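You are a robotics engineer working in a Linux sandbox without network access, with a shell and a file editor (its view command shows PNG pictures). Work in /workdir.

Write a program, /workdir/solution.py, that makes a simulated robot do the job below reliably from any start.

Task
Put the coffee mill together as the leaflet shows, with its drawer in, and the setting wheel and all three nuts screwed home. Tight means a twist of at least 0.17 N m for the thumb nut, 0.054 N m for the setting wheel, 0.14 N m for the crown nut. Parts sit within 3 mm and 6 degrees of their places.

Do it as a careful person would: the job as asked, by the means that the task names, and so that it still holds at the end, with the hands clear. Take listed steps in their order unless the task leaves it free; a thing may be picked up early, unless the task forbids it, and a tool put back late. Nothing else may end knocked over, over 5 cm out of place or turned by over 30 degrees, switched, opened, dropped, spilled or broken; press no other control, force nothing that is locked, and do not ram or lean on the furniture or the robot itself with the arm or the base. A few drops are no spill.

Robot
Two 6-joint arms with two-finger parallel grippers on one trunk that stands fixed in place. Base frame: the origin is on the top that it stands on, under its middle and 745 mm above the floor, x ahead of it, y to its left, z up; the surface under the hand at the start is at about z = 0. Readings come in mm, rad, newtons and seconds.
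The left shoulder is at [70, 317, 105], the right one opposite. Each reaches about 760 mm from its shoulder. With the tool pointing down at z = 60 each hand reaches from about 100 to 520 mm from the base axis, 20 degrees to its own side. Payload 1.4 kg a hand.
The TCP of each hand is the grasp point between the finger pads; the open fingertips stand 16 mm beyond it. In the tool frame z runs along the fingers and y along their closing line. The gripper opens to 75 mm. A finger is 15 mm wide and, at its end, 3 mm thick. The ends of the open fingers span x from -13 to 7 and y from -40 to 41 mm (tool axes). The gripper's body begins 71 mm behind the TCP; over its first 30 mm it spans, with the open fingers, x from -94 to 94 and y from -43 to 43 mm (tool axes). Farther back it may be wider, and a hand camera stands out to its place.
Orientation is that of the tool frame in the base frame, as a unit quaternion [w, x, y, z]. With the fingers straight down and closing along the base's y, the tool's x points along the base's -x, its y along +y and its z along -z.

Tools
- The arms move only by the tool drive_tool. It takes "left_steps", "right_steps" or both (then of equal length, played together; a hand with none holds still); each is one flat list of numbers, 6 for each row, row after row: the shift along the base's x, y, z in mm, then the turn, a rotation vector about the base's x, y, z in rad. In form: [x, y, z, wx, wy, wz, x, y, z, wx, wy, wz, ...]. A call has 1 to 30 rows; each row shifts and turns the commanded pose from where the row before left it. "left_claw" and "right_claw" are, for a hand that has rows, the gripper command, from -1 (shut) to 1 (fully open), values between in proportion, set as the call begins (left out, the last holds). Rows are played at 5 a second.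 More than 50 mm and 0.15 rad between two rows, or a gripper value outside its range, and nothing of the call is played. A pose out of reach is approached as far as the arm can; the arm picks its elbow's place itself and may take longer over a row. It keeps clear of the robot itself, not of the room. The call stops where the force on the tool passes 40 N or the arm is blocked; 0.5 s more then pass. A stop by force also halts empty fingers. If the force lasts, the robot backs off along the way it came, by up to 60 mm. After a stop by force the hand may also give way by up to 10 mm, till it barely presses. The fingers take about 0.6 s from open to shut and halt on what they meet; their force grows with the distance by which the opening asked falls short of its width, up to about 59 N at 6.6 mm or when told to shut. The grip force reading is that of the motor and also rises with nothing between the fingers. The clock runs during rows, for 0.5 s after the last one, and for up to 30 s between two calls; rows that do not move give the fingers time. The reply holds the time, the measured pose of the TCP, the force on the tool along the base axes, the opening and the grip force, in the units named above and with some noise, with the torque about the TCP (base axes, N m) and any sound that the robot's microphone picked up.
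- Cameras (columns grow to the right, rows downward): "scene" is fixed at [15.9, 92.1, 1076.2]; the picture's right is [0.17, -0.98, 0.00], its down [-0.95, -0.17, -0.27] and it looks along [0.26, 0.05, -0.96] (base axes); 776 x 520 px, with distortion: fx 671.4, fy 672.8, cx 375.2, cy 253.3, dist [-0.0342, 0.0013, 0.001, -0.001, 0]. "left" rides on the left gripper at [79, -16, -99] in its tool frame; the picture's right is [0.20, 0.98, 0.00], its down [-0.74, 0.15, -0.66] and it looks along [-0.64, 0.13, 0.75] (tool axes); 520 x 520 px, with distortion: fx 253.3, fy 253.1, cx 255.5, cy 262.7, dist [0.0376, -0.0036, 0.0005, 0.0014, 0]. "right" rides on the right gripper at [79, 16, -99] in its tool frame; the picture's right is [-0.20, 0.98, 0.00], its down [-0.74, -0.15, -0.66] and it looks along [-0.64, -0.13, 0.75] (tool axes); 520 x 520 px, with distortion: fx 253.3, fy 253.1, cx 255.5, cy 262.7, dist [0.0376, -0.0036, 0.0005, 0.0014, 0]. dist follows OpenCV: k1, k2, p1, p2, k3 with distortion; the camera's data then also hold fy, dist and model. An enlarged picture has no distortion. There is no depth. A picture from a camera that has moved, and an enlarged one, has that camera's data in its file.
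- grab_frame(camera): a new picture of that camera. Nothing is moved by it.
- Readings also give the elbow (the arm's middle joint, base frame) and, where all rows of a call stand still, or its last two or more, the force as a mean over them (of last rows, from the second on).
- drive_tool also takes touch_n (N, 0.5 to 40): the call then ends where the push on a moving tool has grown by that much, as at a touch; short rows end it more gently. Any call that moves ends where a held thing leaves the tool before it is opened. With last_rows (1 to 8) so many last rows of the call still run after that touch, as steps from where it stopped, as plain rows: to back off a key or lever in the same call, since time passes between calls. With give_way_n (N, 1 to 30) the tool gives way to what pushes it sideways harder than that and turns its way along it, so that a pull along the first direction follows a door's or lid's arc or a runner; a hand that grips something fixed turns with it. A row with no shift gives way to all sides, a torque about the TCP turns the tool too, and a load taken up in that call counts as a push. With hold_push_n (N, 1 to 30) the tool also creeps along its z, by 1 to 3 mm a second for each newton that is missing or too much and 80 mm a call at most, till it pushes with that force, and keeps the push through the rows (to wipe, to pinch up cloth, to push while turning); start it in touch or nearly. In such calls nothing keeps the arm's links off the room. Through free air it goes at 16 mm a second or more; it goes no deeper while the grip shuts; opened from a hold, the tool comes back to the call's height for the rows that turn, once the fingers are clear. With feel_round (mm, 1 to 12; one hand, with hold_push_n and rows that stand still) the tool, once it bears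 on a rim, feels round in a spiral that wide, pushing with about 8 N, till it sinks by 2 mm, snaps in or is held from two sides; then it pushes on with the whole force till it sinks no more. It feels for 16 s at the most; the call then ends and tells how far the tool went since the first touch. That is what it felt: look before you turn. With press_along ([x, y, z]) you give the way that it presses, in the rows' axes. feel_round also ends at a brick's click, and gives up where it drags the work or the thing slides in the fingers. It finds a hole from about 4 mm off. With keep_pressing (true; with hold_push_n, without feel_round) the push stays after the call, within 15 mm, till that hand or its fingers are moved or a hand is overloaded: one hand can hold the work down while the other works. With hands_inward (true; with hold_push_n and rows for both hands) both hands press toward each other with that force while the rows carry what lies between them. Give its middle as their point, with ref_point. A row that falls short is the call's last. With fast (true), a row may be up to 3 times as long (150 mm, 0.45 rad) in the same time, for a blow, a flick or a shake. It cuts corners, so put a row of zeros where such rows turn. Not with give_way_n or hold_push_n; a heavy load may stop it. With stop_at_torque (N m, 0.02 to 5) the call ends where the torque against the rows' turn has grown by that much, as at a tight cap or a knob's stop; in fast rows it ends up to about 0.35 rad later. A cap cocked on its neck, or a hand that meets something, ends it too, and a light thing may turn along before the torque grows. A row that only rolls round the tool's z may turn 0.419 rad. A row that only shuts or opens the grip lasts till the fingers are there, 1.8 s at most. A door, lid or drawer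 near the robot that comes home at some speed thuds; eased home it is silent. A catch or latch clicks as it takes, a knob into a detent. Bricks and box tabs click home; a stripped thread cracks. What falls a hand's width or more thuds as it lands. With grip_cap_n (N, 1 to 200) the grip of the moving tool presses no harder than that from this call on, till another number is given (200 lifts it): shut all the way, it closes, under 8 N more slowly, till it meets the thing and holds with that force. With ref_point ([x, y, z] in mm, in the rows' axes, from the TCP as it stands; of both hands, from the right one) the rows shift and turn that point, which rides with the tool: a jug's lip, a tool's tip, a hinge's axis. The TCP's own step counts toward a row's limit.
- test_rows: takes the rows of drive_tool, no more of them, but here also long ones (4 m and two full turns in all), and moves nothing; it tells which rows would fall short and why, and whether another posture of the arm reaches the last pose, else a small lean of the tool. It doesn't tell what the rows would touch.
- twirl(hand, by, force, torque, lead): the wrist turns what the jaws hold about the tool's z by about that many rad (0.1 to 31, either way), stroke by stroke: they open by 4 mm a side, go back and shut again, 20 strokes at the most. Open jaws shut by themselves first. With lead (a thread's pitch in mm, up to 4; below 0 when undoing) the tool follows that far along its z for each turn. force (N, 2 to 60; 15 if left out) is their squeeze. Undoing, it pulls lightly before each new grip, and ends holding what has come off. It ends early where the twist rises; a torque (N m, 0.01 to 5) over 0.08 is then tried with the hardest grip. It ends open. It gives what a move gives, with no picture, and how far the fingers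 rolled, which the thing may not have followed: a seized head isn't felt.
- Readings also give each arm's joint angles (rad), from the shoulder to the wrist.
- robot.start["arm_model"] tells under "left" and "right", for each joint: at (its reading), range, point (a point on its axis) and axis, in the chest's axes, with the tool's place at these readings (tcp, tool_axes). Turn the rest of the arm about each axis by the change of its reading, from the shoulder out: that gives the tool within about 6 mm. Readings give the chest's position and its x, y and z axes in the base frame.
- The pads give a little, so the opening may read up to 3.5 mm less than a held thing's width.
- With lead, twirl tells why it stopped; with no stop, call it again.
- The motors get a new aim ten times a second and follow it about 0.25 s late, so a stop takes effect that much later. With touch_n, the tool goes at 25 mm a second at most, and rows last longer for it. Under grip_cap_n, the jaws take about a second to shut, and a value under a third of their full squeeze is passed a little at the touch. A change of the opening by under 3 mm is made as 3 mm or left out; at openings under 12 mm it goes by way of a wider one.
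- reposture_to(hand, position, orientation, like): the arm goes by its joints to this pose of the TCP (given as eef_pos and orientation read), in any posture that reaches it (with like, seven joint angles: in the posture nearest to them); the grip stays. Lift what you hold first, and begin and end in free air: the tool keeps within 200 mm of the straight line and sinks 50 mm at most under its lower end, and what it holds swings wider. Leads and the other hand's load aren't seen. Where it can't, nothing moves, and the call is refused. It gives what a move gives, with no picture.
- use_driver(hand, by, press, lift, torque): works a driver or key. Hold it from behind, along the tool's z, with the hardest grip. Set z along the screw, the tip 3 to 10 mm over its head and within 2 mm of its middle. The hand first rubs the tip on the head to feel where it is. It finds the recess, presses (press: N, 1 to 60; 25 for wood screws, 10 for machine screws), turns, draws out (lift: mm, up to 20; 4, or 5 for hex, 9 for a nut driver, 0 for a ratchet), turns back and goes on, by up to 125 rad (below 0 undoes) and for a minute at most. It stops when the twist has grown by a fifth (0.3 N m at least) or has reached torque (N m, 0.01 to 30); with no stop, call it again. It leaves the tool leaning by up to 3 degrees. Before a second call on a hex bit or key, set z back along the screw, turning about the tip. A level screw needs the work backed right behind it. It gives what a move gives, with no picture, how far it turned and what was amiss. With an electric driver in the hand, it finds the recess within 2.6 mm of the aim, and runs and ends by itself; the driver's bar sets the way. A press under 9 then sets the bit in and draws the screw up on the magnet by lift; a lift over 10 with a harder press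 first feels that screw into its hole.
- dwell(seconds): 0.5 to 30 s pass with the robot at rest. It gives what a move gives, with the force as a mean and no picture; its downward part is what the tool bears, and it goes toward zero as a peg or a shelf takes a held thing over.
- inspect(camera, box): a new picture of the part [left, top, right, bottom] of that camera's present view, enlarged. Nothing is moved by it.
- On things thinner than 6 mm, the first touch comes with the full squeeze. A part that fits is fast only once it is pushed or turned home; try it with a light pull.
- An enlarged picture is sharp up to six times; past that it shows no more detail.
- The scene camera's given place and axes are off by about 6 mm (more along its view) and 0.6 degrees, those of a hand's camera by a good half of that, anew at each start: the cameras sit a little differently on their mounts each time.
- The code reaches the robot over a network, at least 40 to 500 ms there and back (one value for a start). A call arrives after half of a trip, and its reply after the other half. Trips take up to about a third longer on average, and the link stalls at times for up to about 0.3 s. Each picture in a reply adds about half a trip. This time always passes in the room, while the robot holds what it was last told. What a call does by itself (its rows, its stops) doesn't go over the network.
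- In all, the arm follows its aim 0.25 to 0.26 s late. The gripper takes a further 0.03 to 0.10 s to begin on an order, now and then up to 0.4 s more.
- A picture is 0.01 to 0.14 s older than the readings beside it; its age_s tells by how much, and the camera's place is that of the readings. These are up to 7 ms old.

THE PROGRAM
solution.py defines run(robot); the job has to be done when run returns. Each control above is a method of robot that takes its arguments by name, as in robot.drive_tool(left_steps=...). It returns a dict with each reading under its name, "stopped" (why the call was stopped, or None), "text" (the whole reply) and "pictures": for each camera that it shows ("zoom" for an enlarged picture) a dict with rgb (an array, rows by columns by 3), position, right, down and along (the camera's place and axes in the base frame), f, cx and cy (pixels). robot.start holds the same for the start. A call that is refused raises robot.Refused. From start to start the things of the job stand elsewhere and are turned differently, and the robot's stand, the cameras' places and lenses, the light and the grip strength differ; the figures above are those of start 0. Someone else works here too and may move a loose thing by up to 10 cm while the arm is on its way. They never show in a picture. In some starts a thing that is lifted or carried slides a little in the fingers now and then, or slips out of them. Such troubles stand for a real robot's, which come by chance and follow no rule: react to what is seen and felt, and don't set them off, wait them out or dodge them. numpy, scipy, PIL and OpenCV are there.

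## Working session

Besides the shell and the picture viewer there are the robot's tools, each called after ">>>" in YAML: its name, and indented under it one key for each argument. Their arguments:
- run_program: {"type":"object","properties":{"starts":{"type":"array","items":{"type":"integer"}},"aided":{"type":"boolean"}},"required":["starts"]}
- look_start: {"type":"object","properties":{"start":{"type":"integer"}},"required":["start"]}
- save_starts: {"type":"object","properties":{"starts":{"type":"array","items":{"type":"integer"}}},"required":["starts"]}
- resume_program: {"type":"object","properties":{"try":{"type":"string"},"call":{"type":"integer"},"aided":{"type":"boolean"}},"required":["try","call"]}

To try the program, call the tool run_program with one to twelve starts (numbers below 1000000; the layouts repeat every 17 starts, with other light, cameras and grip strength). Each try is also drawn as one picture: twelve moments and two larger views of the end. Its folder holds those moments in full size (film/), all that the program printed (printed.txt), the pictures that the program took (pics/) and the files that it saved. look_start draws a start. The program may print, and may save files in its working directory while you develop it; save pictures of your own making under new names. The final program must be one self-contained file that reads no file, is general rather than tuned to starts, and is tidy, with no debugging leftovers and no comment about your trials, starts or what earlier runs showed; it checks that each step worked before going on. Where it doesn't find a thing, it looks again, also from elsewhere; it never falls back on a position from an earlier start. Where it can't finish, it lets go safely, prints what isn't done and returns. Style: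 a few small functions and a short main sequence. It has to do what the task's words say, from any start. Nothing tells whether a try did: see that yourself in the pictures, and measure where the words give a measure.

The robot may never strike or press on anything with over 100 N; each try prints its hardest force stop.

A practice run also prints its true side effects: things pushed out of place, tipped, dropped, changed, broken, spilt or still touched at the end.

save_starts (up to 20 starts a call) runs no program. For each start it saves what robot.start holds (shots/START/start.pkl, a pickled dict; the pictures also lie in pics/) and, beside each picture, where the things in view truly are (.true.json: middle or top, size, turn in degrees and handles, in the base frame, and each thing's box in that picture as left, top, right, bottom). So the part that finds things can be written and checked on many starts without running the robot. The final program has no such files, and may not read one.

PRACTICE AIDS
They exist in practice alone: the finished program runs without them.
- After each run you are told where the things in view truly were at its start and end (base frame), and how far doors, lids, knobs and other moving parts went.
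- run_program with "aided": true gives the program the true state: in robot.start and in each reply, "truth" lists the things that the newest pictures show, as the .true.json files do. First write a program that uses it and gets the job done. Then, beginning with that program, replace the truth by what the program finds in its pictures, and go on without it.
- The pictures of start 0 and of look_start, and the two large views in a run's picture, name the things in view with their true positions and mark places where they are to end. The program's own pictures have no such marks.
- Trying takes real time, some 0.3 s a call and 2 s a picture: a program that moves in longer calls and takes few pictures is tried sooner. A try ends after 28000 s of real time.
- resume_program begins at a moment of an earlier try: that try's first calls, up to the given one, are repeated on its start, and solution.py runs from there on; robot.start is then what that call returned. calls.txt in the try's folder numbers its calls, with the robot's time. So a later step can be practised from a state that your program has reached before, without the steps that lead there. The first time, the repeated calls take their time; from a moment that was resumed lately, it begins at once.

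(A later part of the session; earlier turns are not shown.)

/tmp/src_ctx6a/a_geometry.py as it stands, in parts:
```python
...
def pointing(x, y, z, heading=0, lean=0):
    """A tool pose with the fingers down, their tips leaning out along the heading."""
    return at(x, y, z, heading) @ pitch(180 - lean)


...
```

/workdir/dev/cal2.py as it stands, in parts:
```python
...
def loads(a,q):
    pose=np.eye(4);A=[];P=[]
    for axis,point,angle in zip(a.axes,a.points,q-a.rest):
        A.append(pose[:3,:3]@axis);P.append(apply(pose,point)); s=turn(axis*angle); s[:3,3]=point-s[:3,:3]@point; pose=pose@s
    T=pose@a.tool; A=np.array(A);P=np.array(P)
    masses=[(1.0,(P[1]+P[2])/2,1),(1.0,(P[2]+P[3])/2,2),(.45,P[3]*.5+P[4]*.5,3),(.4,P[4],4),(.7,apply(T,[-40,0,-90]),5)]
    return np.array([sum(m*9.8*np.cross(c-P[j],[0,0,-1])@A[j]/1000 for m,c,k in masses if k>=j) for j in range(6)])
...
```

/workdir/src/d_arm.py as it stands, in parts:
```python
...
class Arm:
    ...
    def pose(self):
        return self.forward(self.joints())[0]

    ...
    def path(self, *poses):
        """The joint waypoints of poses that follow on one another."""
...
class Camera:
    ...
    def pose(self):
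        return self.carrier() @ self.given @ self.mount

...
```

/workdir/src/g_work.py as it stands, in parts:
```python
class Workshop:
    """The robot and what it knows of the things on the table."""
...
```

```bash
cd /workdir && cat runs/044_start112/out.txt | cut -c1-260; echo; awk -F'[][]' '$2>=395' runs/044_start112/fits.txt | cut -c1-240 | head -90
```

```text
[3 t=11] overview 3
[3 t=11] leaflet [[662.0, 403.0], [412.0, 404.0], [411.0, -19.0], [661.0, -20.0]]
[12 t=11] 16 things
[66 t=142] cal 24 20.6 (224.2,204.2,0.0 yaw -72.7 tilt 0.0) (-4.5,-1.6,0.0 yaw 0.0 tilt 0.0)
[66 t=142] saved cal call 66
[66 t=142] == drawer cpu 10
[72 t=162]    MOVED mill box [219. 204.  69.] [312.  99.  69.] -90.0 0
[75 t=165]   box left (320.0,90.0,0.0 yaw -90.0 tilt 0.0) (317.5,96.1,-0.3 yaw -89.4 tilt 0.0)
[84 t=179]   took left 16.7 r 245 spin 78 hold [ 1.  0. -1.  0. -0.  1.]
[116 t=218]   sits [ 0.5 -1.8  0.6 -0.8 -0.2 -0.3] [([1.0, -62.1, 10.8], 0.0, 0)]
[116 t=218] == burr seat cpu 17
[123 t=240]    MOVED mill box [313.  99.  69.] [256.  90.  69.] -89.0 0
[126 t=243]   box left (230.0,90.0,0.0 yaw -90.0 tilt 0.0) (254.3,86.5,-0.5 yaw -89.6 tilt 0.0)
[135 t=259]   box left (230.0,90.0,0.0 yaw -90.0 tilt 0.0) (248.9,86.4,-0.4 yaw -89.7 tilt 0.0)
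[144 t=276]   box left (230.0,90.0,0.0 yaw -90.0 tilt 0.0) (246.7,87.7,-0.5 yaw -89.8 tilt 0.0)
[153 t=288]   took left 61.6 r 157 spin 43 hold [-1. -0. -1. -0. -0. -0.]
[200 t=329]   sits [-0.5 -0.4 -0.1 -0.3 -0.   0.3] [([-1.0, -0.5, 62.5], 0.0, 0)]
[200 t=329] == burr ring cpu 25
[208 t=342]   took left 51.3 r 302 spin 36 hold [ 1. -1. -0. -1.  0. -0.]
[239 t=371]   sits [ -0.9   0.4   0.1  -0.    0.1 -89. ] [([-1.0, -0.5, 67.0], -90.0, 0)]
[239 t=371] == spindle cpu 30
[248 t=383]   took left 9.2 r 268 spin 7 hold [ 1. -2.  1.  1.  0. -1.]
[271 t=404]   sits [ -0.8   0.3   0.2   0.4  -0.3 -60.4] [([-1.0, -0.5, 69.5], -60.0, 0)]
[271 t=404] == hopper cpu 34
[279 t=419]   took right 33.9 r 286 spin 2 hold [ 0. -2. -1. -0. -1.  1.]
[301 t=445]   sits [-1.   0.7 -0.3 -0.  -0.1  0.9] [([-1.0, 0.5, 81.0], 1.0, 0)]
[301 t=445] == first pillar cpu 39
[310 t=457]   took left 12.8 r 376 spin 2 hold [-0.  1.  2. -0.  0. -0.]
[346 t=493]   sits [ -0.2   0.3  -0.2   0.3   0.  -88.4] [([-51.0, -0.5, 66.6], -91.0, 0), ([-429.0, 81.5, 7.7], -3.0, 0)]
[346 t=493] == second pillar cpu 45
[362 t=513]   took left 13.0 r 342 spin 2 hold [ 1. -0. -4. -0. -1.  0.]
[393 t=546]   sits [  -0.6   -0.4   -0.    -0.3    0.2 -106.9] [([-51.0, -0.5, 66.6], -91.0, 0), ([49.0, -0.5, 66.6], -104.0, 0)]
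[393 t=546] == bridge cpu 50
[403 t=562]   took left 19.6 r 477 spin 62 hold [-1. -1.  1.  0.  0.  0.]
[480 t=649] TROUBLE the bridge doesn't go down ['put_on', 'lower'] [([250.0, 92.0, 125.0], -90.0, 1, [122.0, 128.0])]
[496 t=671] find box 487 [([242.0, 92.0, 69.0], -90.0, 0, [0.0, 138.0])]
[496 t=671] == bridge cpu 62
[627 t=832] TROUBLE the bridge doesn't go down ['put_on', 'lower'] [([245.0, 93.0, 141.0], -92.0, 1, [138.0, 145.0])]
[643 t=854] find box 634 [([242.0, 92.0, 69.0], -90.0, 0, [0.0, 138.0])]
[643 t=854] == bridge cpu 78
[710 t=939] TROUBLE the bridge doesn't go down ['put_on', 'lower'] [([246.0, 93.0, 142.0], -91.0, 2, [137.0, 146.0])]
[726 t=961] find box 717 [([242.0, 92.0, 69.0], -90.0, 0, [0.0, 138.0])]
[726 t=961] == bridge cpu 88
[800 t=1051] TROUBLE the bridge doesn't go down ['put_on', 'lower'] [([246.0, 92.0, 141.0], -91.0, 1, [138.0, 144.0])]

[396]   fit sight [396]  bridge 0.84/258 (302.3,-111.7,15.9 yaw 2.3 tilt 0.1)[-0.   0.4 -0.  -0.  -0.1  0.2]
[398]   fit sight [398]  bridge 0.85/319 (302.5,-112.0,16.1 yaw 2.4 tilt 0.1)[-0.2 -0.1  0.2 -0.  -0.1  0. ]
[403]   fit check_hold [403]  bridge 0.85/251 (303.4,-111.3,47.8 yaw 2.2 tilt 0.8)[ 0.3  0.6 -0.2 -0.2 -0.4 -0.1]
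[403]   fit check_hold [403]  bridge 0.85/251 (303.4,-111.3,47.7 yaw 2.2 tilt 0.8)[ 0.4  0.  -0.3 -0.2 -0.4 -0.1]
[407]   fit sight [407]  - 0.74/1048 (248.3,88.6,0.3 yaw -89.8 tilt 0.1)[-0.1 -0.5  0.5  0.2 -0.2 -0.1]
[409]   fit fit_mill [408, 409]  bridge 0.92/206 [-0.2  0.5  0.6  0.4  0.7  0.1] - 0.75/1836 [ 0.1  0.2 -0.5  0.   0.1 -0.2] [-0. -0.  0.] [ 0.1  0.4 -0.2]
[409]     seen (0.35,0.07,175.2) yaw 0.2 tilt 2.0 [-0.76  0.31 69.25]
[413]   fit fit_mill [412, 413]  bridge 0.89/309 [-0.   0.1  0.2  0.1  0.5 -0. ] - 0.78/978 [ 0.1  0.3 -0.1  0.   0.  -0.3] spindle 0.88/127 [-0.3  0.1  0.2  0.4  0.4  0.3] [-0. -0.  0.] [-0.  -0.2  0.1]
[413]     seen (-1.65,0.11,166.6) yaw -0.0 tilt 0.5 [-0.65  0.05 69.58]
[417]   fit fit_mill [416, 417]  bridge 0.90/307 [ 0.  -0.1 -0.1 -0.3 -0.2 -0.1] - 0.78/977 [-0.2 -0.2 -0.2  0.   0.1  0.1] spindle 0.82/140 [-0.   0.1 -0.2  0.3 -0.  -0.6] [-0. -0. -0.] [-0.   0.   0.1]
[417]     seen (-0.80,0.86,167.6) yaw 0.1 tilt 0.3 [-0.9   0.1  69.59]
[420]   fit fit_mill [419, 420]  bridge 0.88/335 [-0.  -0.   0.   0.2  0.4  0. ] - 0.78/987 [-0.3 -0.  -0.3  0.1  0.2 -0.2] spindle 0.87/139 [-0.2  0.  -0.3  0.1  0.   0.5] [-0. -0.  0.] [ 0.  0. -0.]
[420]     seen (-1.71,0.65,157.0) yaw 0.2 tilt 0.2 [-1.    0.18 69.6 ]
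[423]   fit fit_mill [422, 423]  bridge 0.89/353 [ 0.   0.  -0.1 -0.2 -0.1 -0. ] - 0.79/978 [ 0.3  0.1  0.2  0.   0.  -0.1] spindle 0.83/162 [ 0.   0.  -0.  -0.2  0.   2.5] [-0.  0.  0.] [-0.  -0.1 -0. ]
[423]     seen (-1.39,1.13,146.9) yaw 0.2 tilt 0.4 [-0.89  0.06 69.42]
[426]   fit fit_mill [425, 426]  bridge 0.89/361 [-0.   0.   0.  -0.  -0.2 -0.1] - 0.80/1028 [ 0.1  0.1 -0.2  0.1  0.1 -0.1] spindle 0.83/158 [ 0.2 -0.2 -0.2 -0.2  0.  -1.5] [-0.  0.  0.] [ 0.1 -0.  -0.1]
[426]     seen (-1.22,-0.02,139.1) yaw 0.1 tilt 0.4 [-0.75  0.05 69.45]
[429]   fit fit_mill [428, 429]  bridge 0.92/354 [-0.  0.  0.  0. -0. -0.] - 0.80/1063 [ 0.1  0.1 -0.3  0.1  0.1 -0. ] spindle 0.81/218 [ 0.2 -0.  -0.1 -0.1  0.  -0.4] [-0.  0. -0.] [ 0.1  0.1 -0. ]
[429]     seen (-0.52,0.46,133.7) yaw 0.2 tilt 0.4 [-0.59  0.06 69.63]
[432]   fit fit_mill [431, 432]  bridge 0.88/316 [-0.  -0.1 -0.  -0.  -0.  -0.1] - 0.75/1159 [ 0.2  0.2  0.   0.2 -0.   0.4] spindle 0.82/181 [-0.1  0.1 -0.1 -0.  -0.  -1.1] [-0.  0. -0.] [ 0.  -0.1  0.3]
[432]     seen (-0.54,0.41,126.2) yaw -0.4 tilt 0.4 [-0.5  -0.06 69.51]
[435]   fit fit_mill [434, 435]  bridge 0.87/308 [ 0.  -0.   0.   0.2 -0.1 -0. ] - 0.77/1168 [ 0.5  0.2 -0.2  0.2 -0.1 -0.1] spindle 0.84/184 [ 0.2  0.  -0.2  0.   0.  -0.8] [-0.  0. -0.] [ 0.1 -0.  -0. ]
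[435]     seen (-0.45,0.28,122.0) yaw -0.5 tilt 0.4 [-0.39 -0.28 69.51]
[440]   fit fit_mill [439, 440]  bridge 0.85/307 [-0.  -0.   0.1 -1.  -0.  -0.1] - 0.75/1165 [-0.1 -0.1 -0.3  0.2 -0.   0.2] spindle 0.86/179 [ 0.2  0.2 -0.4  0.  -0.1 -0.3] [-0.  0. -0.] [-0.1  0.   0.2]
[440]     seen (-0.41,-0.17,122.3) yaw -0.4 tilt 0.7 [-0.61 -0.04 69.49]
[445]   fit fit_mill [444, 445]  bridge 0.85/307 [ 0.  -0.   0.1 -0.2 -0.1 -0. ] - 0.75/1156 [-0.1 -0.1 -0.1  0.1 -0.   0.1] spindle 0.88/175 [-0.  -0.  -0.1  0.  -0.2  0.3] [-0.  0. -0.] [-0.   0.   0.1]
[445]     seen (-0.43,-0.36,122.1) yaw -0.2 tilt 0.5 [-0.65  0.04 69.47]
[450]   fit fit_mill [449, 450]  bridge 0.83/307 [ 0.   0.  -0.  -0.1  0.2 -0.1] - 0.75/1160 [-0.2  0.2  0.1  0.2 -0.1  0. ] spindle 0.85/178 [-0.2  0.2  0.  -0.  -0.  -0.1] [-0.  0.  0.] [ 0.  -0.1  0.1]
[450]     seen (-0.45,0.30,122.0) yaw 0.1 tilt 0.4 [-0.66  0.08 69.44]
[455]   fit fit_mill [454, 455]  bridge 0.85/307 [-0.   0.   0.  -0.2  0.2  0. ] - 0.77/1174 [-0.  -0.  -0.1  0.2 -0.2 -0. ] spindle 0.82/180 [-0.1 -0.  -0.1  0.2 -0.   0.3] [-0.  0.  0.] [ 0. -0. -0.]
[455]     seen (-0.49,0.55,121.9) yaw -0.2 tilt 0.7 [-0.76  0.09 69.43]
[460]   fit fit_mill [459, 460]  bridge 0.84/306 [ 0.   0.   0.  -0.1 -0.1 -0. ] - 0.76/1156 [-0.2 -0.1 -0.2  0.2 -0.   0. ] spindle 0.86/179 [-0.1 -0.1 -0.2 -0.   0.2  0.2] [-0. -0.  0.] [-0.   0.1  0. ]
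[460]     seen (-0.47,0.50,122.1) yaw -0.1 tilt 0.5 [-0.7  -0.03 69.4 ]
[465]   fit fit_mill [464, 465]  bridge 0.86/303 [-0.   0.1  0.  -0.2  0.2  0. ] - 0.76/1148 [-0.4 -0.1 -0.1  0.2  0.1 -0.2] spindle 0.85/177 [-0.1 -0.1 -0.2  0.   0.  -0.3] [-0. -0.  0.] [ 0.   0.2 -0.1]
[465]     seen (-0.51,-0.07,122.1) yaw 0.4 tilt 0.5 [-0.74  0.08 69.3 ]
[470]   fit fit_mill [469, 470]  bridge 0.86/309 [-0.  -0.   0.  -0.5  0.1 -0.1] - 0.75/1153 [-0.1  0.2 -0.2  0.3  0.1 -0. ] spindle 0.86/177 [-0.1  0.  -0.1  0.   0.   0.6] [-0. -0.  0.] [ 0.   0.  -0.1]
[470]     seen (-0.52,-0.37,122.1) yaw 0.0 tilt 0.5 [-0.63  0.05 69.36]
[475]   fit fit_mill [474, 475]  bridge 0.87/309 [ 0.  -0.  -0.  -0.3 -0.1  0. ] - 0.75/1159 [ 0.4 -0.  -0.1  0.3 -0.   0.2] spindle 0.85/178 [-0.  -0.1 -0.2 -0.   0.1 -0.2] [-0.  0. -0.] [-0.  -0.2  0.1]
[475]     seen (-0.51,0.57,122.1) yaw -0.1 tilt 0.5 [-0.56 -0.22 69.3 ]
[480]   fit fit_mill [479, 480]  bridge 0.84/307 [-0.  -0.   0.  -0.5  0.  -0. ] - 0.76/1158 [-0.2 -0.2 -0.6  0.2  0.  -0.2] spindle 0.84/174 [ 0.1 -0.  -0.6 -0.  -0.2 -0.6] [-0. -0.  0.] [ 0.   0.1 -0.2]
[480]     seen (-0.50,-0.24,121.9) yaw 0.2 tilt 0.2 [-0.67  0.01 69.32]
[497]   fit check_hold [497]  bridge 0.87/249 (41.2,542.2,161.0 yaw 94.8 tilt 8.0)[-0.5  0.8 -0.7  0.5  0.   0.2]
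[497]   fit check_hold [497]  bridge 0.87/249 (41.2,542.2,161.0 yaw 94.8 tilt 8.0)[-0.6  0.8 -0.6  0.5  0.   0.2]
[502]   fit sight [502]  - 0.69/1050 (248.8,88.9,-0.1 yaw -89.9 tilt 0.1)[-0.1 -0.2 -0.1 -0.  -0.1  0.1]
[504]   fit fit_mill [503, 504]  bridge 0.91/206 [-0.4  0.7  0.8  0.8  0.7  0. ] - 0.66/1908 [ 0.   0.1  0.5 -0.1 -0.3 -0.3] [0. 0. 0.] [-0.  -0.  -0.2]
[504]     seen (-4.64,2.32,173.5) yaw 0.1 tilt 2.0 [-0.67  0.01 69.32]
[507]   fit fit_mill [506, 507]  bridge 0.91/315 [ 0.   0.1  0.1 -0.3 -0.7 -0.1] - 0.63/968 [-0.7 -0.1  0.1  0.  -0.4 -1.6] spindle 0.22/163 [ 0.1  0.2 -0.6 -0.2 -0.2 -1.9] [-0.  0.  0.] [ 0.2  0.2 -0.2]
[507]     seen (-1.78,1.18,169.0) yaw 1.4 tilt 0.7 [-1.08  0.92 68.63]
[511]   fit fit_mill [510, 511]  bridge 0.91/314 [ 0. -0. -0.  0.  0.  0.] - 0.62/958 [-0.3 -0.7 -0.4 -0.1 -0.4 -0.2] spindle 0.21/158 [-0.2  0.2 -0.6 -0.3 -0.3  1.9] [0. 0. 0.] [-0.2 -0.1 -0. ]
[511]     seen (-1.92,1.07,166.8) yaw 0.1 tilt 0.1 [-1.79  0.84 68.43]
[514]   fit fit_mill [513, 514]  bridge 0.88/316 [ 0.  -0.1 -0.1  0.  -0.1  0. ] - 0.63/968 [-0.4 -0.2 -0.2 -0.1 -0.4 -0. ] spindle 0.23/174 [-0.2 -0.2 -0.2 -0.1 -0.4  0.2] [0. 0. 0.] [-0.  -0.  -0.1]
[514]     seen (-3.35,0.99,167.4) yaw 0.2 tilt 0.2 [-1.86  1.06 68.41]
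[518]   fit fit_mill [517, 518]  bridge 0.89/316 [0.  0.  0.  0.1 0.1 0. ] - 0.62/980 [ 0.1  0.1  0.3 -0.1 -0.4  0. ] spindle 0.21/173 [-0.1 -0.2 -1.1  0.1 -0.   0.8] [0. 0. 0.] [-0.1  0.  -0.1]
[518]     seen (-2.68,-0.36,167.2) yaw 0.0 tilt 0.5 [-1.56  0.83 67.02]
[521]   fit fit_mill [520, 521]  bridge 0.89/341 [ 0.  -0.1 -0.1 -0.2 -0.3 -0.1] - 0.63/1002 [-0.2  0.2 -0.1 -0.1 -0.3 -0.2] spindle 0.23/168 [ 0.  -0.  -0.6 -0.1 -0.2 -1.2] [-0.  0.  0.] [-0.  -0.2 -0. ]
[521]     seen (-4.72,-0.49,156.7) yaw 0.1 tilt 0.4 [-1.47  0.98 66.44]
[524]   fit fit_mill [523, 524]  bridge 0.86/360 [ 0.  -0.  -0.1  0.  -0.1 -0. ] - 0.63/1041 [ 0.3  0.  -0.1  0.1 -0.3  0.2] spindle 0.25/153 [ 0.4  0.2 -0.2 -0.2  0.1 -2.2] [-0.  0. -0.] [ 0.1 -0.  -0.2]
[524]     seen (-3.90,0.32,146.4) yaw -0.1 tilt 0.4 [-1.75  1.02 66.34]
[527]   fit fit_mill [526, 527]  bridge 0.86/357 [-0.   0.1  0.   0.1 -0.   0. ] - 0.64/1059 [ 0.4  0.  -0.2  0.1 -0.4  0.1] spindle 0.30/155 [-0.2 -0.1 -0.1  0.1 -0.6  1.1] [-0.  0.  0.] [ 0.   0.1 -0.1]
[527]     seen (-3.90,-0.19,139.4) yaw -0.2 tilt 0.3 [-1.64  0.53 66.39]
[530]   fit fit_mill [529, 530]  bridge 0.87/360 [-0.   0.   0.   0.3  0.  -0. ] - 0.65/1064 [-0.2  0.2  0.4  0.1 -0.4 -0.1] spindle 0.27/152 [-0.  -0.2 -0.9  0.  -0.2  0.8] [0. 0. 0.] [-0.  0. -0.]
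[530]     seen (-4.14,-0.45,138.0) yaw -0.3 tilt 0.5 [-1.26  0.72 65.04]
[535]   fit fit_mill [534, 535]  bridge 0.87/363 [-0.   0.   0.  -0.4 -0.  -0. ] - 0.64/1077 [ 0.3 -0.1 -0.4  0.1 -0.4  0.2] spindle 0.24/147 [-0.  -0.1 -0.2  0.2 -0.4  2. ] [0. 0. 0.] [-0.1 -0.  -0.1]
[535]     seen (-2.52,-1.49,138.3) yaw -0.2 tilt 0.5 [-1.26  0.44 65.29]
[540]   fit fit_mill [539, 540]  bridge 0.87/365 [ 0.  -0.1 -0.1 -0.5  0.   0. ] - 0.64/1077 [-0.1 -0.3 -0.1  0.  -0.4 -0.1] spindle 0.27/141 [-0.1 -0.1 -0.5  0.1  0.1 -1.3] [0. 0. 0.] [-0.   0.1 -0.1]
[540]     seen (-1.86,-2.75,138.2) yaw 0.1 tilt 0.5 [-1.37  0.41 64.89]
[545]   fit fit_mill [544, 545]  bridge 0.90/361 [ 0.  -0.  -0.  -0.5  0.  -0. ] - 0.65/1064 [-0.1 -0.3 -0.3  0.  -0.4  0.2] spindle 0.25/140 [ 0.1 -0.  -0.1  0.  -0.1 -0.5] [-0.  0.  0.] [ 0.   0.1 -0. ]
[545]     seen (-3.49,-2.47,138.3) yaw -0.1 tilt 0.4 [-1.61  0.67 65.05]
[549]   fit fit_mill [548, 549]  bridge 0.87/362 [-0.  -0.   0.  -0.1  0.1 -0. ] - 0.63/1088 [-0.1 -0.   0.   0.  -0.4 -0. ] spindle 0.31/141 [-0.2  0.3 -0.5  0.2 -0.   0.2] [-0.  0.  0.] [-0.  -0.  -0.1]
[549]     seen (-1.03,-0.47,137.1) yaw 0.1 tilt 0.6 [-1.87  0.59 64.53]
[554]   fit fit_mill [553, 554]  bridge 0.88/358 [ 0.   0.   0.  -0.3 -0.1 -0. ] - 0.64/1071 [-0.5 -0.   0.  -0.  -0.3 -0.1] spindle 0.30/139 [ 0.2  0.2 -0.2 -0.5  0.5 -1.6] [ 0.  0. -0.] [-0.  0. -0.]
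[554]     seen (-2.33,-2.57,138.3) yaw -0.2 tilt 0.6 [-2.09  1.21 64.31]
[559]   fit fit_mill [558, 559]  bridge 0.88/364 [ 0.  -0.  -0.  -0.3  0.1  0. ] - 0.64/1075 [-0.1  0.   0.   0.  -0.4  0.1] spindle 0.30/148 [-0.3 -0.1  0.3 -0.2  0.1  3.4] [0. 0. 0.] [ 0. -0.  0.]
[559]     seen (-3.80,-0.63,138.3) yaw 0.0 tilt 0.5 [-2.04  1.02 64.62]
[564]   fit fit_mill [563, 564]  bridge 0.89/363 [-0.   0.1  0.  -0.3  0.  -0. ] - 0.64/1078 [-0.1 -0.1 -0.2  0.  -0.4 -0.1] spindle 0.27/140 [-0.2 -0.  -0.1 -0.  -0.3  1.6] [-0.  0.  0.] [ 0.  0. -0.]
[564]     seen (-3.68,-1.06,138.2) yaw -0.2 tilt 0.4 [-2.13  0.91 64.68]
[569]   fit fit_mill [568, 569]  bridge 0.87/365 [ 0.  -0.   0.  -0.4  0.  -0. ] - 0.63/1089 [-0.4 -0.1 -0.   0.  -0.4 -0. ] spindle 0.27/139 [ 0.1 -0.   0.3 -0.2  0.1  0.8] [ 0.  0. -0.] [-0. -0.  0.]
[569]     seen (-3.47,-0.75,138.2) yaw 0.1 tilt 0.3 [-2.17  1.41 65.01]
[574]   fit fit_mill [573, 574]  bridge 0.87/364 [ 0.  -0.  -0.1 -0.3  0.  -0. ] - 0.64/1077 [-0.2 -0.1  0.4 -0.1 -0.4  0.1] spindle 0.32/148 [-0.3 -0.2  0.4  0.  -0.4  4.1] [0. 0. 0.] [-0.  -0.1  0.1]
[574]     seen (-4.13,-0.71,138.3) yaw -0.1 tilt 0.4 [-1.94  1.32 64.94]
[579]   fit fit_mill [578, 579]  bridge 0.88/363 [-0.   0.   0.1 -0.2  0.   0. ] - 0.64/1072 [-0.5  0.1  0.2 -0.1 -0.3 -0.1] spindle 0.28/137 [-0.  -0.   0.3  0.1 -0.2  1.9] [0. 0. 0.] [-0. -0. -0.]
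[579]     seen (-2.62,-1.73,138.3) yaw 0.2 tilt 0.4 [-1.82  1.64 64.97]
[582]   fit fit_mill [581, 582]  bridge 0.88/360 [ 0.  -0.  -0.1 -0.3  0.   0. ] - 0.64/1079 [-0.3  0.1 -0.  -0.1 -0.4  0. ] spindle 0.30/138 [-0.2 -0.1 -0.   0.3 -0.2  1.9] [0. 0. 0.] [-0.  0. -0.]
[582]     seen (-0.96,-0.46,136.7) yaw -0.1 tilt 0.8 [-1.62  1.84 64.96]
[587]   fit fit_mill [586, 587]  bridge 0.86/363 [ 0.  -0.1 -0.1 -0.6  0.1 -0. ] - 0.64/1083 [-0.1 -0.4  0.2 -0.4 -0.4 -0. ] spindle 0.25/136 [-0.2  0.1  0.1  0.1 -0.4  1. ] [0. 0. 0.] [-0.2 -0.   0. ]
[587]     seen (-0.93,-0.71,137.2) yaw -0.2 tilt 0.4 [-1.9   1.78 64.94]
[592]   fit fit_mill [591, 592]  bridge 0.88/359 [ 0.  -0.  -0.  -0.1  0.  -0. ] - 0.64/1073 [-0.4  0.3  0.3 -0.4 -0.4  0. ] spindle 0.29/140 [-0.5  0.2  0.6  0.2 -0.2  1.2] [ 0. -0.  0.] [-0.  0. -0.]
[592]     seen (-1.84,-2.11,138.0) yaw -0.0 tilt 0.1 [-1.8   1.57 65.15]
[597]   fit fit_mill [596, 597]  bridge 0.87/363 [ 0.  -0.  -0.  -0.1  0.   0.1] - 0.63/1079 [-0.1 -0.  -0.1 -0.4 -0.3 -0.1] spindle 0.30/135 [-0.2  0.1  0.6 -0.1 -0.2 -0.7] [0. 0. 0.] [-0.  0. -0.]
[597]     seen (-1.30,-2.46,137.9) yaw 0.4 tilt 0.4 [-1.97  1.43 65.84]
```

```bash
cd /workdir && for s in 103 106 115; do echo == $s; cat runs/044_start$s/out.txt | cut -c1-260 | head -40; done
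```

```text
== 103
[3 t=13] overview 3
[3 t=13] leaflet [[729.0, 29.0], [484.0, -16.0], [532.0, -278.0], [778.0, -233.0]]
[12 t=13] 16 things
[61 t=154] cal 24 10.8 (404.4,-90.3,0.0 yaw -66.5 tilt 0.0) (2.1,-2.2,0.0 yaw -0.6 tilt 0.0)
[61 t=154] saved cal call 61
[61 t=154] == drawer cpu 8
[68 t=179]    MOVED mill box [395. -87.  69.] [353. -72.  69.] -99.0 0
[72 t=183]   box right (335.0,-75.0,0.0 yaw -120.0 tilt 0.0) (357.5,-77.9,-0.8 yaw -99.6 tilt 0.0)
[78 t=201]    MOVED mill box [348. -72.  69.] [338. -70.  69.] -115.0 0
[81 t=205]   box right (335.0,-75.0,0.0 yaw -120.0 tilt 0.0) (346.4,-76.8,-0.4 yaw -115.9 tilt 0.0)
[82 t=209]    >> drive_tool None left hand out of reach, approached as far as the arm can: row 12 (row 12: the arm would meet the robot's body; short by 7.0 mm and 0.035 rad)
[84 t=211]    >> drive_tool None left hand out of reach, approached as far as the arm can: row 1 (row 1: the arm would meet the robot's body; short by 20.0 mm and 0.035 rad)
[85 t=212]    >> drive_tool None left hand out of reach, approached as far as the arm can: row 1 (row 1: the arm would meet the robot's body; short by 13.0 mm and 0.035 rad)
[86 t=213]    >> drive_tool None left hand out of reach, approached as far as the arm can: row 1 (row 1: the arm would meet the robot's body; short by 9.0 mm and 0.035 rad)
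[87 t=214]    >> drive_tool None left hand out of reach, approached as far as the arm can: row 1 (row 1: the arm would meet the robot's body; short by 6.0 mm and 0.035 rad)
[88 t=215]    >> drive_tool None left hand out of reach, approached as far as the arm can: row 1 (row 1: the arm would meet the robot's body; short by 7.0 mm and 0.035 rad)
[89 t=216]    >> drive_tool None left hand out of reach, approached as far as the arm can: row 1 (row 1: the arm would meet the robot's body; short by 6.0 mm and 0.035 rad)
[90 t=217]    >> drive_tool None left hand out of reach, approached as far as the arm can: row 1 (row 1: the arm would meet the robot's body; short by 6.0 mm and 0.035 rad)
[91 t=218]    >> drive_tool None left hand out of reach, approached as far as the arm can: row 1 (row 1: the arm would meet the robot's body; short by 7.0 mm and 0.035 rad)
[93 t=220]    >> drive_tool None left hand out of reach, approached as far as the arm can: row 1 (row 1: the arm would meet the robot's body; short by 22.0 mm and 0.035 rad)
[94 t=221]    >> drive_tool None left hand out of reach, approached as far as the arm can: row 1 (row 1: the arm would meet the robot's body; short by 19.0 mm and 0.0 rad)
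[95 t=222] TROUBLE the fingers missed the drawer ['slide_in', 'take'] [([296.0, 275.0, 29.0], -94.0, 0, [8.0, 49.0])]
[111 t=242] find box 102 [([338.0, -70.0, 69.0], -115.0, 0, [0.0, 138.0])]
[121 t=242] find drawer 112 [([296.0, 275.0, 29.0], -94.0, 0, [8.0, 49.0])]
[121 t=242] == drawer cpu 13
[131 t=282]   box right (335.0,-75.0,0.0 yaw -120.0 tilt 0.0) (344.3,-77.7,-0.4 yaw -118.7 tilt 0.0)
[132 t=285]    >> drive_tool None left hand out of reach, approached as far as the arm can: row 10 (row 10: the arm would meet the robot's body; short by 8.0 mm and 0.035 rad)
[134 t=287]    >> drive_tool None left hand out of reach, approached as far as the arm can: row 1 (row 1: the arm would meet the robot's body; short by 26.0 mm and 0.035 rad)
[135 t=288]    >> drive_tool None left hand out of reach, approached as far as the arm can: row 1 (row 1: the arm would meet the robot's body; short by 16.0 mm and 0.035 rad)
[136 t=289]    >> drive_tool None left hand out of reach, approached as far as the arm can: row 1 (row 1: the arm would meet the robot's body; short by 12.0 mm and 0.035 rad)
[137 t=290]    >> drive_tool None left hand out of reach, approached as far as the arm can: row 1 (row 1: the arm would meet the robot's body; short by 9.0 mm and 0.035 rad)
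[138 t=291]    >> drive_tool None left hand out of reach, approached as far as the arm can: row 1 (row 1: the arm would meet the robot's body; short by 8.0 mm and 0.035 rad)
[139 t=292]    >> drive_tool None left hand out of reach, approached as far as the arm can: row 1 (row 1: the arm would meet the robot's body; short by 8.0 mm and 0.035 rad)
[140 t=293]    >> drive_tool None left hand out of reach, approached as far as the arm can: row 1 (row 1: the arm would meet the robot's body; short by 9.0 mm and 0.035 rad)
[141 t=294]    >> drive_tool None left hand out of reach, approached as far as the arm can: row 1 (row 1: the arm would meet the robot's body; short by 8.0 mm and 0.035 rad)
[143 t=296]    >> drive_tool None left hand out of reach, approached as far as the arm can: row 1 (row 1: the arm would meet the robot's body; short by 27.0 mm and 0.035 rad)
[144 t=297]    >> drive_tool None left hand out of reach, approached as far as the arm can: row 1 (row 1: the arm would meet the robot's body; short by 16.0 mm and 0.0 rad)
[145 t=298] TROUBLE the fingers missed the drawer ['slide_in', 'take'] [([296.0, 275.0, 29.0], -94.0, 0, [8.0, 49.0])]
[161 t=318] find box 152 [([336.0, -69.0, 69.0], -118.0, 0, [0.0, 138.0])]
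[171 t=318] find drawer 162 [([296.0, 275.0, 29.0], -94.0, 0, [8.0, 49.0])]
== 106
[3 t=12] overview 3
[3 t=12] leaflet [[764.0, 369.0], [514.0, 354.0], [540.0, -66.0], [789.0, -51.0]]
[12 t=12] 16 things
[62 t=152] cal 24 8.5 (385.4,212.4,0.0 yaw -59.9 tilt 0.0) (-3.2,2.4,0.0 yaw -0.1 tilt 0.0)
[62 t=152] saved cal call 62
[62 t=152] == drawer cpu 8
[71 t=168]   took left 16.6 r 268 spin 55 hold [ 0. -1.  1.  0. -0. -0.]
[97 t=205]   sits [ 0.5 -3.3 -0.1  0.3 -0.2 -0.3] [([1.2, -64.1, 10.8], 0.0, 0)]
[97 t=205] TROUBLE the drawer doesn't sit right [] [([365.0, 197.0, 31.0], -60.0, 0, [10.0, 51.0])]
[113 t=226] find box 104 [([380.0, 207.0, 69.0], -60.0, 0, [0.0, 138.0])]
[113 t=226] == drawer cpu 16
== 115
[3 t=12] overview 3
[3 t=12] leaflet [[755.0, 81.0], [505.0, 83.0], [502.0, -335.0], [752.0, -337.0]]
[12 t=12] 16 things
[61 t=135] cal 24 56.0 (370.9,-71.0,0.0 yaw -80.7 tilt 0.0) (10.4,0.3,0.0 yaw -0.1 tilt 0.0)
[61 t=135] saved cal call 61
[61 t=135] == drawer cpu 8
[68 t=158]    MOVED mill box [350. -71.  69.] [331. -76.  69.] -97.0 0
[72 t=161]   box right (335.0,-75.0,0.0 yaw -120.0 tilt 0.0) (351.5,-76.8,0.0 yaw -96.7 tilt 0.0)
[78 t=177]    MOVED mill box [330. -76.  69.] [323. -70.  69.] -114.0 0
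[81 t=180]   box right (335.0,-75.0,0.0 yaw -120.0 tilt 0.0) (342.8,-72.7,0.2 yaw -114.0 tilt 0.0)
[90 t=197]   box right (335.0,-75.0,0.0 yaw -120.0 tilt 0.0) (341.9,-73.5,0.0 yaw -117.3 tilt 0.0)
[91 t=200]    >> drive_tool None left hand out of reach, approached as far as the arm can: row 8 (row 8: the arm would meet the robot's body; short by 12.0 mm and 0.052 rad)
[93 t=201]    >> drive_tool None left hand out of reach, approached as far as the arm can: row 1 (row 1: the arm would meet the robot's body; short by 36.0 mm and 0.052 rad)
[94 t=202]    >> drive_tool None left hand out of reach, approached as far as the arm can: row 1 (row 1: the arm would meet the robot's body; short by 25.0 mm and 0.035 rad)
[95 t=203]    >> drive_tool None left hand out of reach, approached as far as the arm can: row 1 (row 1: the arm would meet the robot's body; short by 16.0 mm and 0.035 rad)
[96 t=203]    >> drive_tool None left hand out of reach, approached as far as the arm can: row 1 (row 1: the arm would meet the robot's body; short by 11.0 mm and 0.035 rad)
[97 t=204]    >> drive_tool None left hand out of reach, approached as far as the arm can: row 1 (row 1: the arm would meet the robot's body; short by 13.0 mm and 0.035 rad)
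[98 t=205]    >> drive_tool None left hand out of reach, approached as far as the arm can: row 1 (row 1: the arm would meet the robot's body; short by 12.0 mm and 0.035 rad)
[99 t=206]    >> drive_tool None left hand out of reach, approached as far as the arm can: row 1 (row 1: the arm would meet the robot's body; short by 12.0 mm and 0.035 rad)
[100 t=207]    >> drive_tool None left hand out of reach, approached as far as the arm can: row 1 (row 1: the arm would meet the robot's body; short by 12.0 mm and 0.035 rad)
[102 t=208]    >> drive_tool None left hand out of reach, approached as far as the arm can: row 1 (row 1: the arm would meet the robot's body; short by 36.0 mm and 0.052 rad)
[103 t=209]    >> drive_tool None left hand out of reach, approached as far as the arm can: row 1 (row 1: the arm would meet the robot's body; short by 16.0 mm and 0.017 rad)
[104 t=210] TROUBLE the fingers missed the drawer ['slide_in', 'take'] [([282.0, 305.0, 29.0], -97.0, 0, [8.0, 49.0])]
[120 t=227] find box 111 [([322.0, -70.0, 69.0], -117.0, 0, [0.0, 138.0])]
[130 t=227] find drawer 121 [([282.0, 305.0, 29.0], -97.0, 0, [8.0, 49.0])]
[130 t=227] == drawer cpu 13
[131 t=236]    >> drive_tool None left hand out of reach, approached as far as the arm can: row 19 (row 19: the arm would meet the robot's body; short by 13.0 mm and 0.087 rad)
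[131 t=236] TROUBLE the left hand was stopped: it fell short ['slide_in', 'take', 'move', 'travel'] [([282.0, 305.0, 29.0], -97.0, 0, [8.0, 49.0])]
[145 t=246] find box 136 [([322.0, -70.0, 69.0], -117.0, 0, [0.0, 138.0])]
[155 t=246] find drawer 146 [([282.0, 305.0, 29.0], -97.0, 0, [8.0, 49.0])]
[155 t=246] == drawer cpu 14
[156 t=255]    >> drive_tool None left hand out of reach, approached as far as the arm can: row 19 (row 19: the arm would meet the robot's body; short by 13.0 mm and 0.087 rad)
[156 t=255] TROUBLE the left hand was stopped: it fell short ['slide_in', 'take', 'move', 'travel'] [([282.0, 305.0, 29.0], -97.0, 0, [8.0, 49.0])]
[170 t=264] find box 161 [([322.0, -70.0, 69.0], -117.0, 0, [0.0, 138.0])]
[180 t=264] find drawer 171 [([282.0, 305.0, 29.0], -97.0, 0, [8.0, 49.0])]
[180 t=264] == drawer cpu 16
[181 t=273]    >> drive_tool None left hand out of reach, approached as far as the arm can: row 19 (row 19: the arm would meet the robot's body; short by 14.0 mm and 0.087 rad)
[181 t=273] TROUBLE the left hand was stopped: it fell short ['slide_in', 'take', 'move', 'travel'] [([282.0, 305.0, 29.0], -97.0, 0, [8.0, 49.0])]
```

```bash
cd /workdir && cat dev/forces.py dev/calls.py; python dev/calls.py 044_start112 117 145 | cut -c1-220; python - <<'E'
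import json
for s in (103,106,112,115):
    L=[json.loads(l) for l in open(f'/workdir/runs/044_start{s}/log.jsonl')]
    print(s,len(L),'wall',round(sum(l['wall'] for l in L)),'sim',[l['r'].get('time') for l in L if 'time' in l['r']][-1], 'inspect wall',round(sum(l['wall'] for l in L if l['name']=='inspect')),sum(l['name']=='inspect' for l in L))
E
```

```text
import json,sys,glob
a,b=int(sys.argv[2]),int(sys.argv[3]); side=sys.argv[4] if len(sys.argv)>4 else 'left'
for l in open(glob.glob(f'/workdir/runs/{sys.argv[1]}*')[0]+'/log.jsonl'):
    d=json.loads(l); r=d['r']
    if a<=d['n']<=b and f'{side}_eef_pos' in r and d['name']!='inspect': print(d['n'],d['name'][:5],r[f'{side}_eef_pos'],r[f'{side}_force'],r[f'{side}_wrist_torque'],r[f'{side}_grip_width'])
import sys,json,glob,numpy as np
run,a,b=sys.argv[1],int(sys.argv[2]),int(sys.argv[3])
for l in open(glob.glob(f'/workdir/runs/{run}*')[0]+'/log.jsonl'):
    l=json.loads(l)
    if a<=l['n']<=b and 'time' in l['r']:
        r=l['r']; k=l['args']; hs=[h for h in ('left','right') if h+'_steps' in k or k.get('hand')==h] or ['left']
        for h in hs:
            rows=np.array(k.get(h+'_steps',[0]*6)).reshape(-1,6); s=rows.sum(0)
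            print(l['n'],f"t{r['time']:.0f}",h[0],len(rows),s[:3].round(1),np.degrees(s[3:]).round(0),{x:round(y,2) for x,y in k.items() if 'steps' not in x and not isinstance(y,(list,str))} or '','p',r[h+'_eef_pos'],'F',r[h+'_force'],'T',r[h+'_wrist_torque'],'w',r[h+'_grip_width'],r[h+'_grip_force'],(r['stopped'] or '')[:40])
117 t226 r 30 [ -65.5 -348.   -13.4] [ -14.   10. -130.] {'right_claw': 1.0} p [274.5, -412.1, 177.6] F [-0.6, 0.7, -1.1] T [0.03, -0.05, 0.04] w 75.0 0.1 
118 t227 r 2 [-0.5 -0.9 -0.5] [ 0. -2.  1.] {'right_claw': 1.0} p [274.5, -412.4, 176.1] F [1.4, -0.5, 2.0] T [-0.02, 0.02, -0.01] w 75.0 0.0 
119 t230 l 13 [99.8  5.7 81.8] [-1. 22. -1.] {'left_claw': -0.73} p [325.3, 93.5, 166.4] F [2.7, -1.7, 0.6] T [0.02, -0.01, 0.0] w 9.5 0.1 
121 t233 l 8 [ -3.4   3.3 -97.1] [1. 3. 0.]  p [324.0, 97.4, 73.6] F [0.8, -0.8, 1.7] T [0.0, -0.03, 0.0] w 9.5 0.0 
122 t238 l 1 [0. 0. 0.] [0. 0. 0.] {'left_claw': -0.04} p [323.9, 97.2, 73.1] F [0.2, -0.2, 1.2] T [0.04, -0.03, 0.01] w 29.9 0.1 
123 t240 l 8 [-89.2  -6.3   1. ] [-0.  0. -1.]  p [260.8, 86.3, 77.0] F [5.1, -1.1, 3.3] T [0.18, -0.25, -0.06] w 30.8 0.0 
124 t242 l 1 [0. 0. 0.] [0. 0. 0.] {'left_claw': -0.73} p [246.9, 86.2, 76.9] F [2.3, -1.5, 1.6] T [0.03, 0.0, 0.0] w 10.1 0.3 
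125 t243 l 5 [  1.6   0.9 100. ] [ 0. -0.  0.]  p [235.2, 93.6, 169.7] F [-1.4, 2.1, -1.6] T [0.03, -0.06, -0.01] w 10.1 0.1 
127 t245 r 5 [-0.9 -0.7 -2.9] [ 0. -0. -0.] {'right_claw': 1.0} p [273.5, -413.9, 172.1] F [2.5, -1.3, 2.4] T [0.0, 0.03, -0.03] w 75.0 0.1 
128 t247 l 5 [23.2 -6.2 -5.9] [0. 1. 0.] {'left_claw': -0.73} p [257.1, 84.4, 163.9] F [2.8, -3.6, 1.7] T [0.02, 0.0, 0.02] w 10.1 0.1 
130 t249 l 7 [  1.3   4.1 -94.4] [-0. -1.  0.]  p [259.9, 88.7, 76.9] F [-0.5, -1.5, 1.0] T [0.03, 0.0, 0.0] w 10.1 0.1 
131 t255 l 1 [0. 0. 0.] [0. 0. 0.] {'left_claw': -0.04} p [260.2, 88.4, 76.4] F [-1.0, -0.8, 2.1] T [0.42, -0.02, 0.02] w 31.0 0.1 
132 t257 l 8 [-25.7   2.    0.3] [-0.  0. -1.]  p [251.3, 86.6, 77.8] F [4.9, -0.6, 3.3] T [0.1, 0.07, 0.01] w 31.0 0.0 
133 t258 l 1 [0. 0. 0.] [0. 0. 0.] {'left_claw': -0.73} p [239.5, 89.6, 75.3] F [1.7, 0.4, 2.1] T [0.0, 0.0, -0.02] w 10.1 0.1 
134 t259 l 5 [  1.6   0.9 100. ] [ 0. -0.  0.]  p [235.4, 95.9, 170.5] F [-0.8, 0.4, -2.1] T [0.02, -0.07, -0.01] w 10.1 0.0 
136 t261 r 5 [0.1 0.8 1.1] [ 0. -0.  0.] {'right_claw': 1.0} p [274.0, -413.0, 173.5] F [1.7, 0.0, 2.2] T [0.0, 0.01, 0.0] w 75.0 0.1 
137 t263 l 5 [17.8 -8.  -5.9] [0. 1. 0.] {'left_claw': -0.73} p [252.5, 83.1, 165.0] F [1.2, -2.4, 1.3] T [0.01, -0.05, 0.02] w 10.1 0.0 
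139 t265 l 7 [  0.7   4.2 -95.1] [ 0. -0.  0.]  p [253.1, 88.6, 75.4] F [-0.2, -0.5, 0.7] T [0.05, -0.02, -0.02] w 10.1 0.1 
140 t271 l 1 [0. 0. 0.] [0. 0. 0.] {'left_claw': -0.04} p [253.8, 87.9, 75.9] F [-0.6, -1.5, 1.9] T [0.41, 0.03, -0.02] w 30.8 0.1 
141 t273 l 8 [-20.5   3.1   0.2] [-0.  0. -1.]  p [248.3, 87.3, 76.7] F [6.4, -2.3, 5.4] T [0.31, 0.12, -0.07] w 30.8 0.2 
142 t274 l 1 [0. 0. 0.] [0. 0. 0.] {'left_claw': -0.73} p [236.6, 90.7, 72.0] F [0.9, -0.9, -0.5] T [0.02, 0.0, -0.03] w 9.5 0.5 
143 t276 l 5 [  1.6   0.9 100. ] [ 0. -0.  0.]  p [234.7, 94.9, 171.6] F [-0.4, -0.2, 0.4] T [0.03, -0.06, 0.03] w 9.5 0.1 
145 t281 l 24 [-49.1 314.8 -91.6] [ 3. -9. -2.] {'left_claw': 1.0} p [183.9, 407.9, 80.1] F [0.6, -0.2, 0.8] T [0.01, 0.06, -0.02] w 74.8 0.1 
103 224 wall 411 sim 391.6 inspect wall 130 109
106 113 wall 262 sim 226.3 inspect wall 82 63
112 800 wall 1768 sim 1051.3 inspect wall 267 380
115 181 wall 308 sim 272.8 inspect wall 96 103
```

```bash
cd /workdir && nproc; free -g | head -2; python - <<'E'
import json,glob
for run in ('044_start112','042','030'):
    L=[json.loads(l) for l in open(glob.glob(f'/workdir/runs/{run}*')[0]+'/log.jsonl')]
    t0=None
    for a in range(0,len(L),100):
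        B=L[a:a+100]; ts=[l['r']['time'] for l in B if 'time' in l['r']]
        print(run,a,'drive wall',round(sum(l['wall'] for l in B if l['name']!='inspect')),'sim',round(ts[-1]-ts[0]),'inspect',round(sum(l['wall'] for l in B if l['name']=='inspect')),sum(l['name']=='inspect' for l in B))
E
ls runs | tail -8; ls -la runs/044_start112 | head -20
```

```text
2
               total        used        free      shared  buff/cache   available
Mem:               3           0           3           0           0           3
044_start112 0 drive wall 191 sim 203 inspect 44 44
044_start112 100 drive wall 137 sim 119 inspect 33 46
044_start112 200 drive wall 127 sim 109 inspect 27 45
044_start112 300 drive wall 112 sim 109 inspect 28 49
044_start112 400 drive wall 251 sim 128 inspect 33 49
044_start112 500 drive wall 214 sim 107 inspect 31 47
044_start112 600 drive wall 239 sim 124 inspect 36 50
044_start112 700 drive wall 229 sim 123 inspect 35 50
042 0 drive wall 443 sim 187 inspect 28 32
042 100 drive wall 42 sim 19 inspect 6 6
030 0 drive wall 158 sim 152 inspect 63 49
030 100 drive wall 6 sim 4 inspect 1 1
040_start9
041_start9
042_start9
043_start9
044_start103
044_start106
044_start112
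044_start115
total 31364
drwxr-xr-x  5 agent agent    4096 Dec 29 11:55 .
drwxr-xr-x 54 agent agent    4096 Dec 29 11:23 ..
-rw-r--r--  1 agent agent   17141 Jan  1  1970 calls.txt
drwxr-xr-x  2 agent agent    4096 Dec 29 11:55 film
-rw-r--r--  1 agent agent 1970591 Jan  1  1970 film.png
-rw-r--r--  1 agent agent   42694 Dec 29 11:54 fits.txt
-rw-r--r--  1 agent agent 3028154 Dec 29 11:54 log.jsonl
drwxr-xr-x  2 agent agent   36864 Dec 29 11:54 my
-rw-r--r--  1 agent agent    3065 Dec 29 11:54 out.txt
drwxr-xr-x  2 agent agent   28672 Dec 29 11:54 pics
-rw-r--r--  1 agent agent     353 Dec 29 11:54 printed.txt
-rw-r--r--  1 agent agent     231 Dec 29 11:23 solution.py
-rw-r--r--  1 agent agent 3366069 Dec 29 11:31 state_burr_ring.pkl
-rw-r--r--  1 agent agent 3366071 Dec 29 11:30 state_burr_seat.pkl
-rw-r--r--  1 agent agent 3365742 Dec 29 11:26 state_cal.pkl
-rw-r--r--  1 agent agent 3366068 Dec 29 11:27 state_drawer.pkl
-rw-r--r--  1 agent agent 3366068 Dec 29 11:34 state_first_pillar.pkl
-rw-r--r--  1 agent agent 3366061 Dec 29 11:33 state_hopper.pkl
-rw-r--r--  1 agent agent 3366070 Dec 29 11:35 state_second_pillar.pkl
```

```bash
cd /workdir && cat > solution.py <<'E'
import os; os.environ['OPENBLAS_NUM_THREADS']='1'
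import sys; sys.path.insert(0,'/workdir/dev')
from harness import *
import re
def run(robot):
    w=Workshop(robot); a=w.arms[0]; out=[]
    for bearing in (0,-60):
      for z in (20,80,150):
        for lean in (0,12,25):
            for spin in (0,50,-85):
                if bearing and (spin or z==150): continue
                poses=[a.pose()]+[at(*a.foot,0,bearing)@pointing(r,0,z,spin,lean) for r in range(260,79,-10)]
                rows=np.array([gap(*p) for p in zip(poses,poses[1:])])
                t=robot.test_rows(left_steps=rows.ravel().tolist())['text']
                out.append((bearing,z,lean,spin,t))
    pickle.dump(out,open('map.pkl','wb'))
E
```

```text
(no output)
```

>>> run_program:
  starts: [9]
  aided: true

```text
start 9: the program ran to its end; ended at 14 s after 33 calls; force stops 0; side effects: none; picture: runs/045_start9/film.png
truly, at the start (base frame, mm): mill box middle [298.0, 214.0, 69.0], turned -80.0 degrees; grounds drawer middle [275.0, 508.0, 29.0], turned -87.0 degrees; burr seat middle [288.0, 375.0, 21.0], turned 3.0 degrees; burr ring middle [417.0, 449.0, 18.0], turned -87.0 degrees; burr spindle middle [426.0, 374.0, 64.0], turned -87.0 degrees; bean hopper middle [424.0, -169.0, 24.0], turned -89.0 degrees; brass pillar middle [417.0, 551.0, 33.0], turned -87.0 degrees; brass pillar middle [419.0, 506.0, 33.0], turned -87.0 degrees; bearing bridge middle [392.0, -79.0, 19.0], turned 1.0 degrees; thrust washer middle [257.0, -81.0, 18.0], turned -89.0 degrees; mill crank middle [330.0, -17.0, 34.0], turned 1.0 degrees; thumb nut middle [243.0, -142.0, 14.0], turned -89.0 degrees; thumb nut middle [244.0, -197.0, 14.0], turned -89.0 degrees; setting wheel middle [308.0, -136.0, 13.0], turned -89.0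 degrees; crown nut middle [309.0, -196.0, 17.0], turned -89.0 degrees; crank board middle [343.0, -105.0, 8.0], turned -89.0 degrees
truly, at the end (base frame, mm): mill box middle [298.0, 214.0, 69.0], turned -80.0 degrees; grounds drawer middle [275.0, 508.0, 29.0], turned -87.0 degrees; burr seat middle [288.0, 375.0, 21.0], turned 3.0 degrees; burr ring middle [417.0, 449.0, 18.0], turned -87.0 degrees; burr spindle middle [426.0, 374.0, 64.0], turned -87.0 degrees; bean hopper middle [424.0, -169.0, 24.0], turned -89.0 degrees; brass pillar middle [417.0, 551.0, 33.0], turned -87.0 degrees; brass pillar middle [419.0, 506.0, 33.0], turned -87.0 degrees; bearing bridge middle [392.0, -79.0, 19.0], turned 1.0 degrees; thrust washer middle [257.0, -81.0, 18.0], turned -89.0 degrees; mill crank middle [330.0, -17.0, 34.0], turned 1.0 degrees; thumb nut middle [243.0, -142.0, 14.0], turned -89.0 degrees; thumb nut middle [244.0, -197.0, 14.0], turned -89.0 degrees; setting wheel middle [308.0, -136.0, 13.0], turned -89.0 degrees; crown nut middle [309.0, -196.0, 17.0], turned -89.0 degrees; crank board middle [343.0, -105.0, 8.0], turned -89.0 degrees
```

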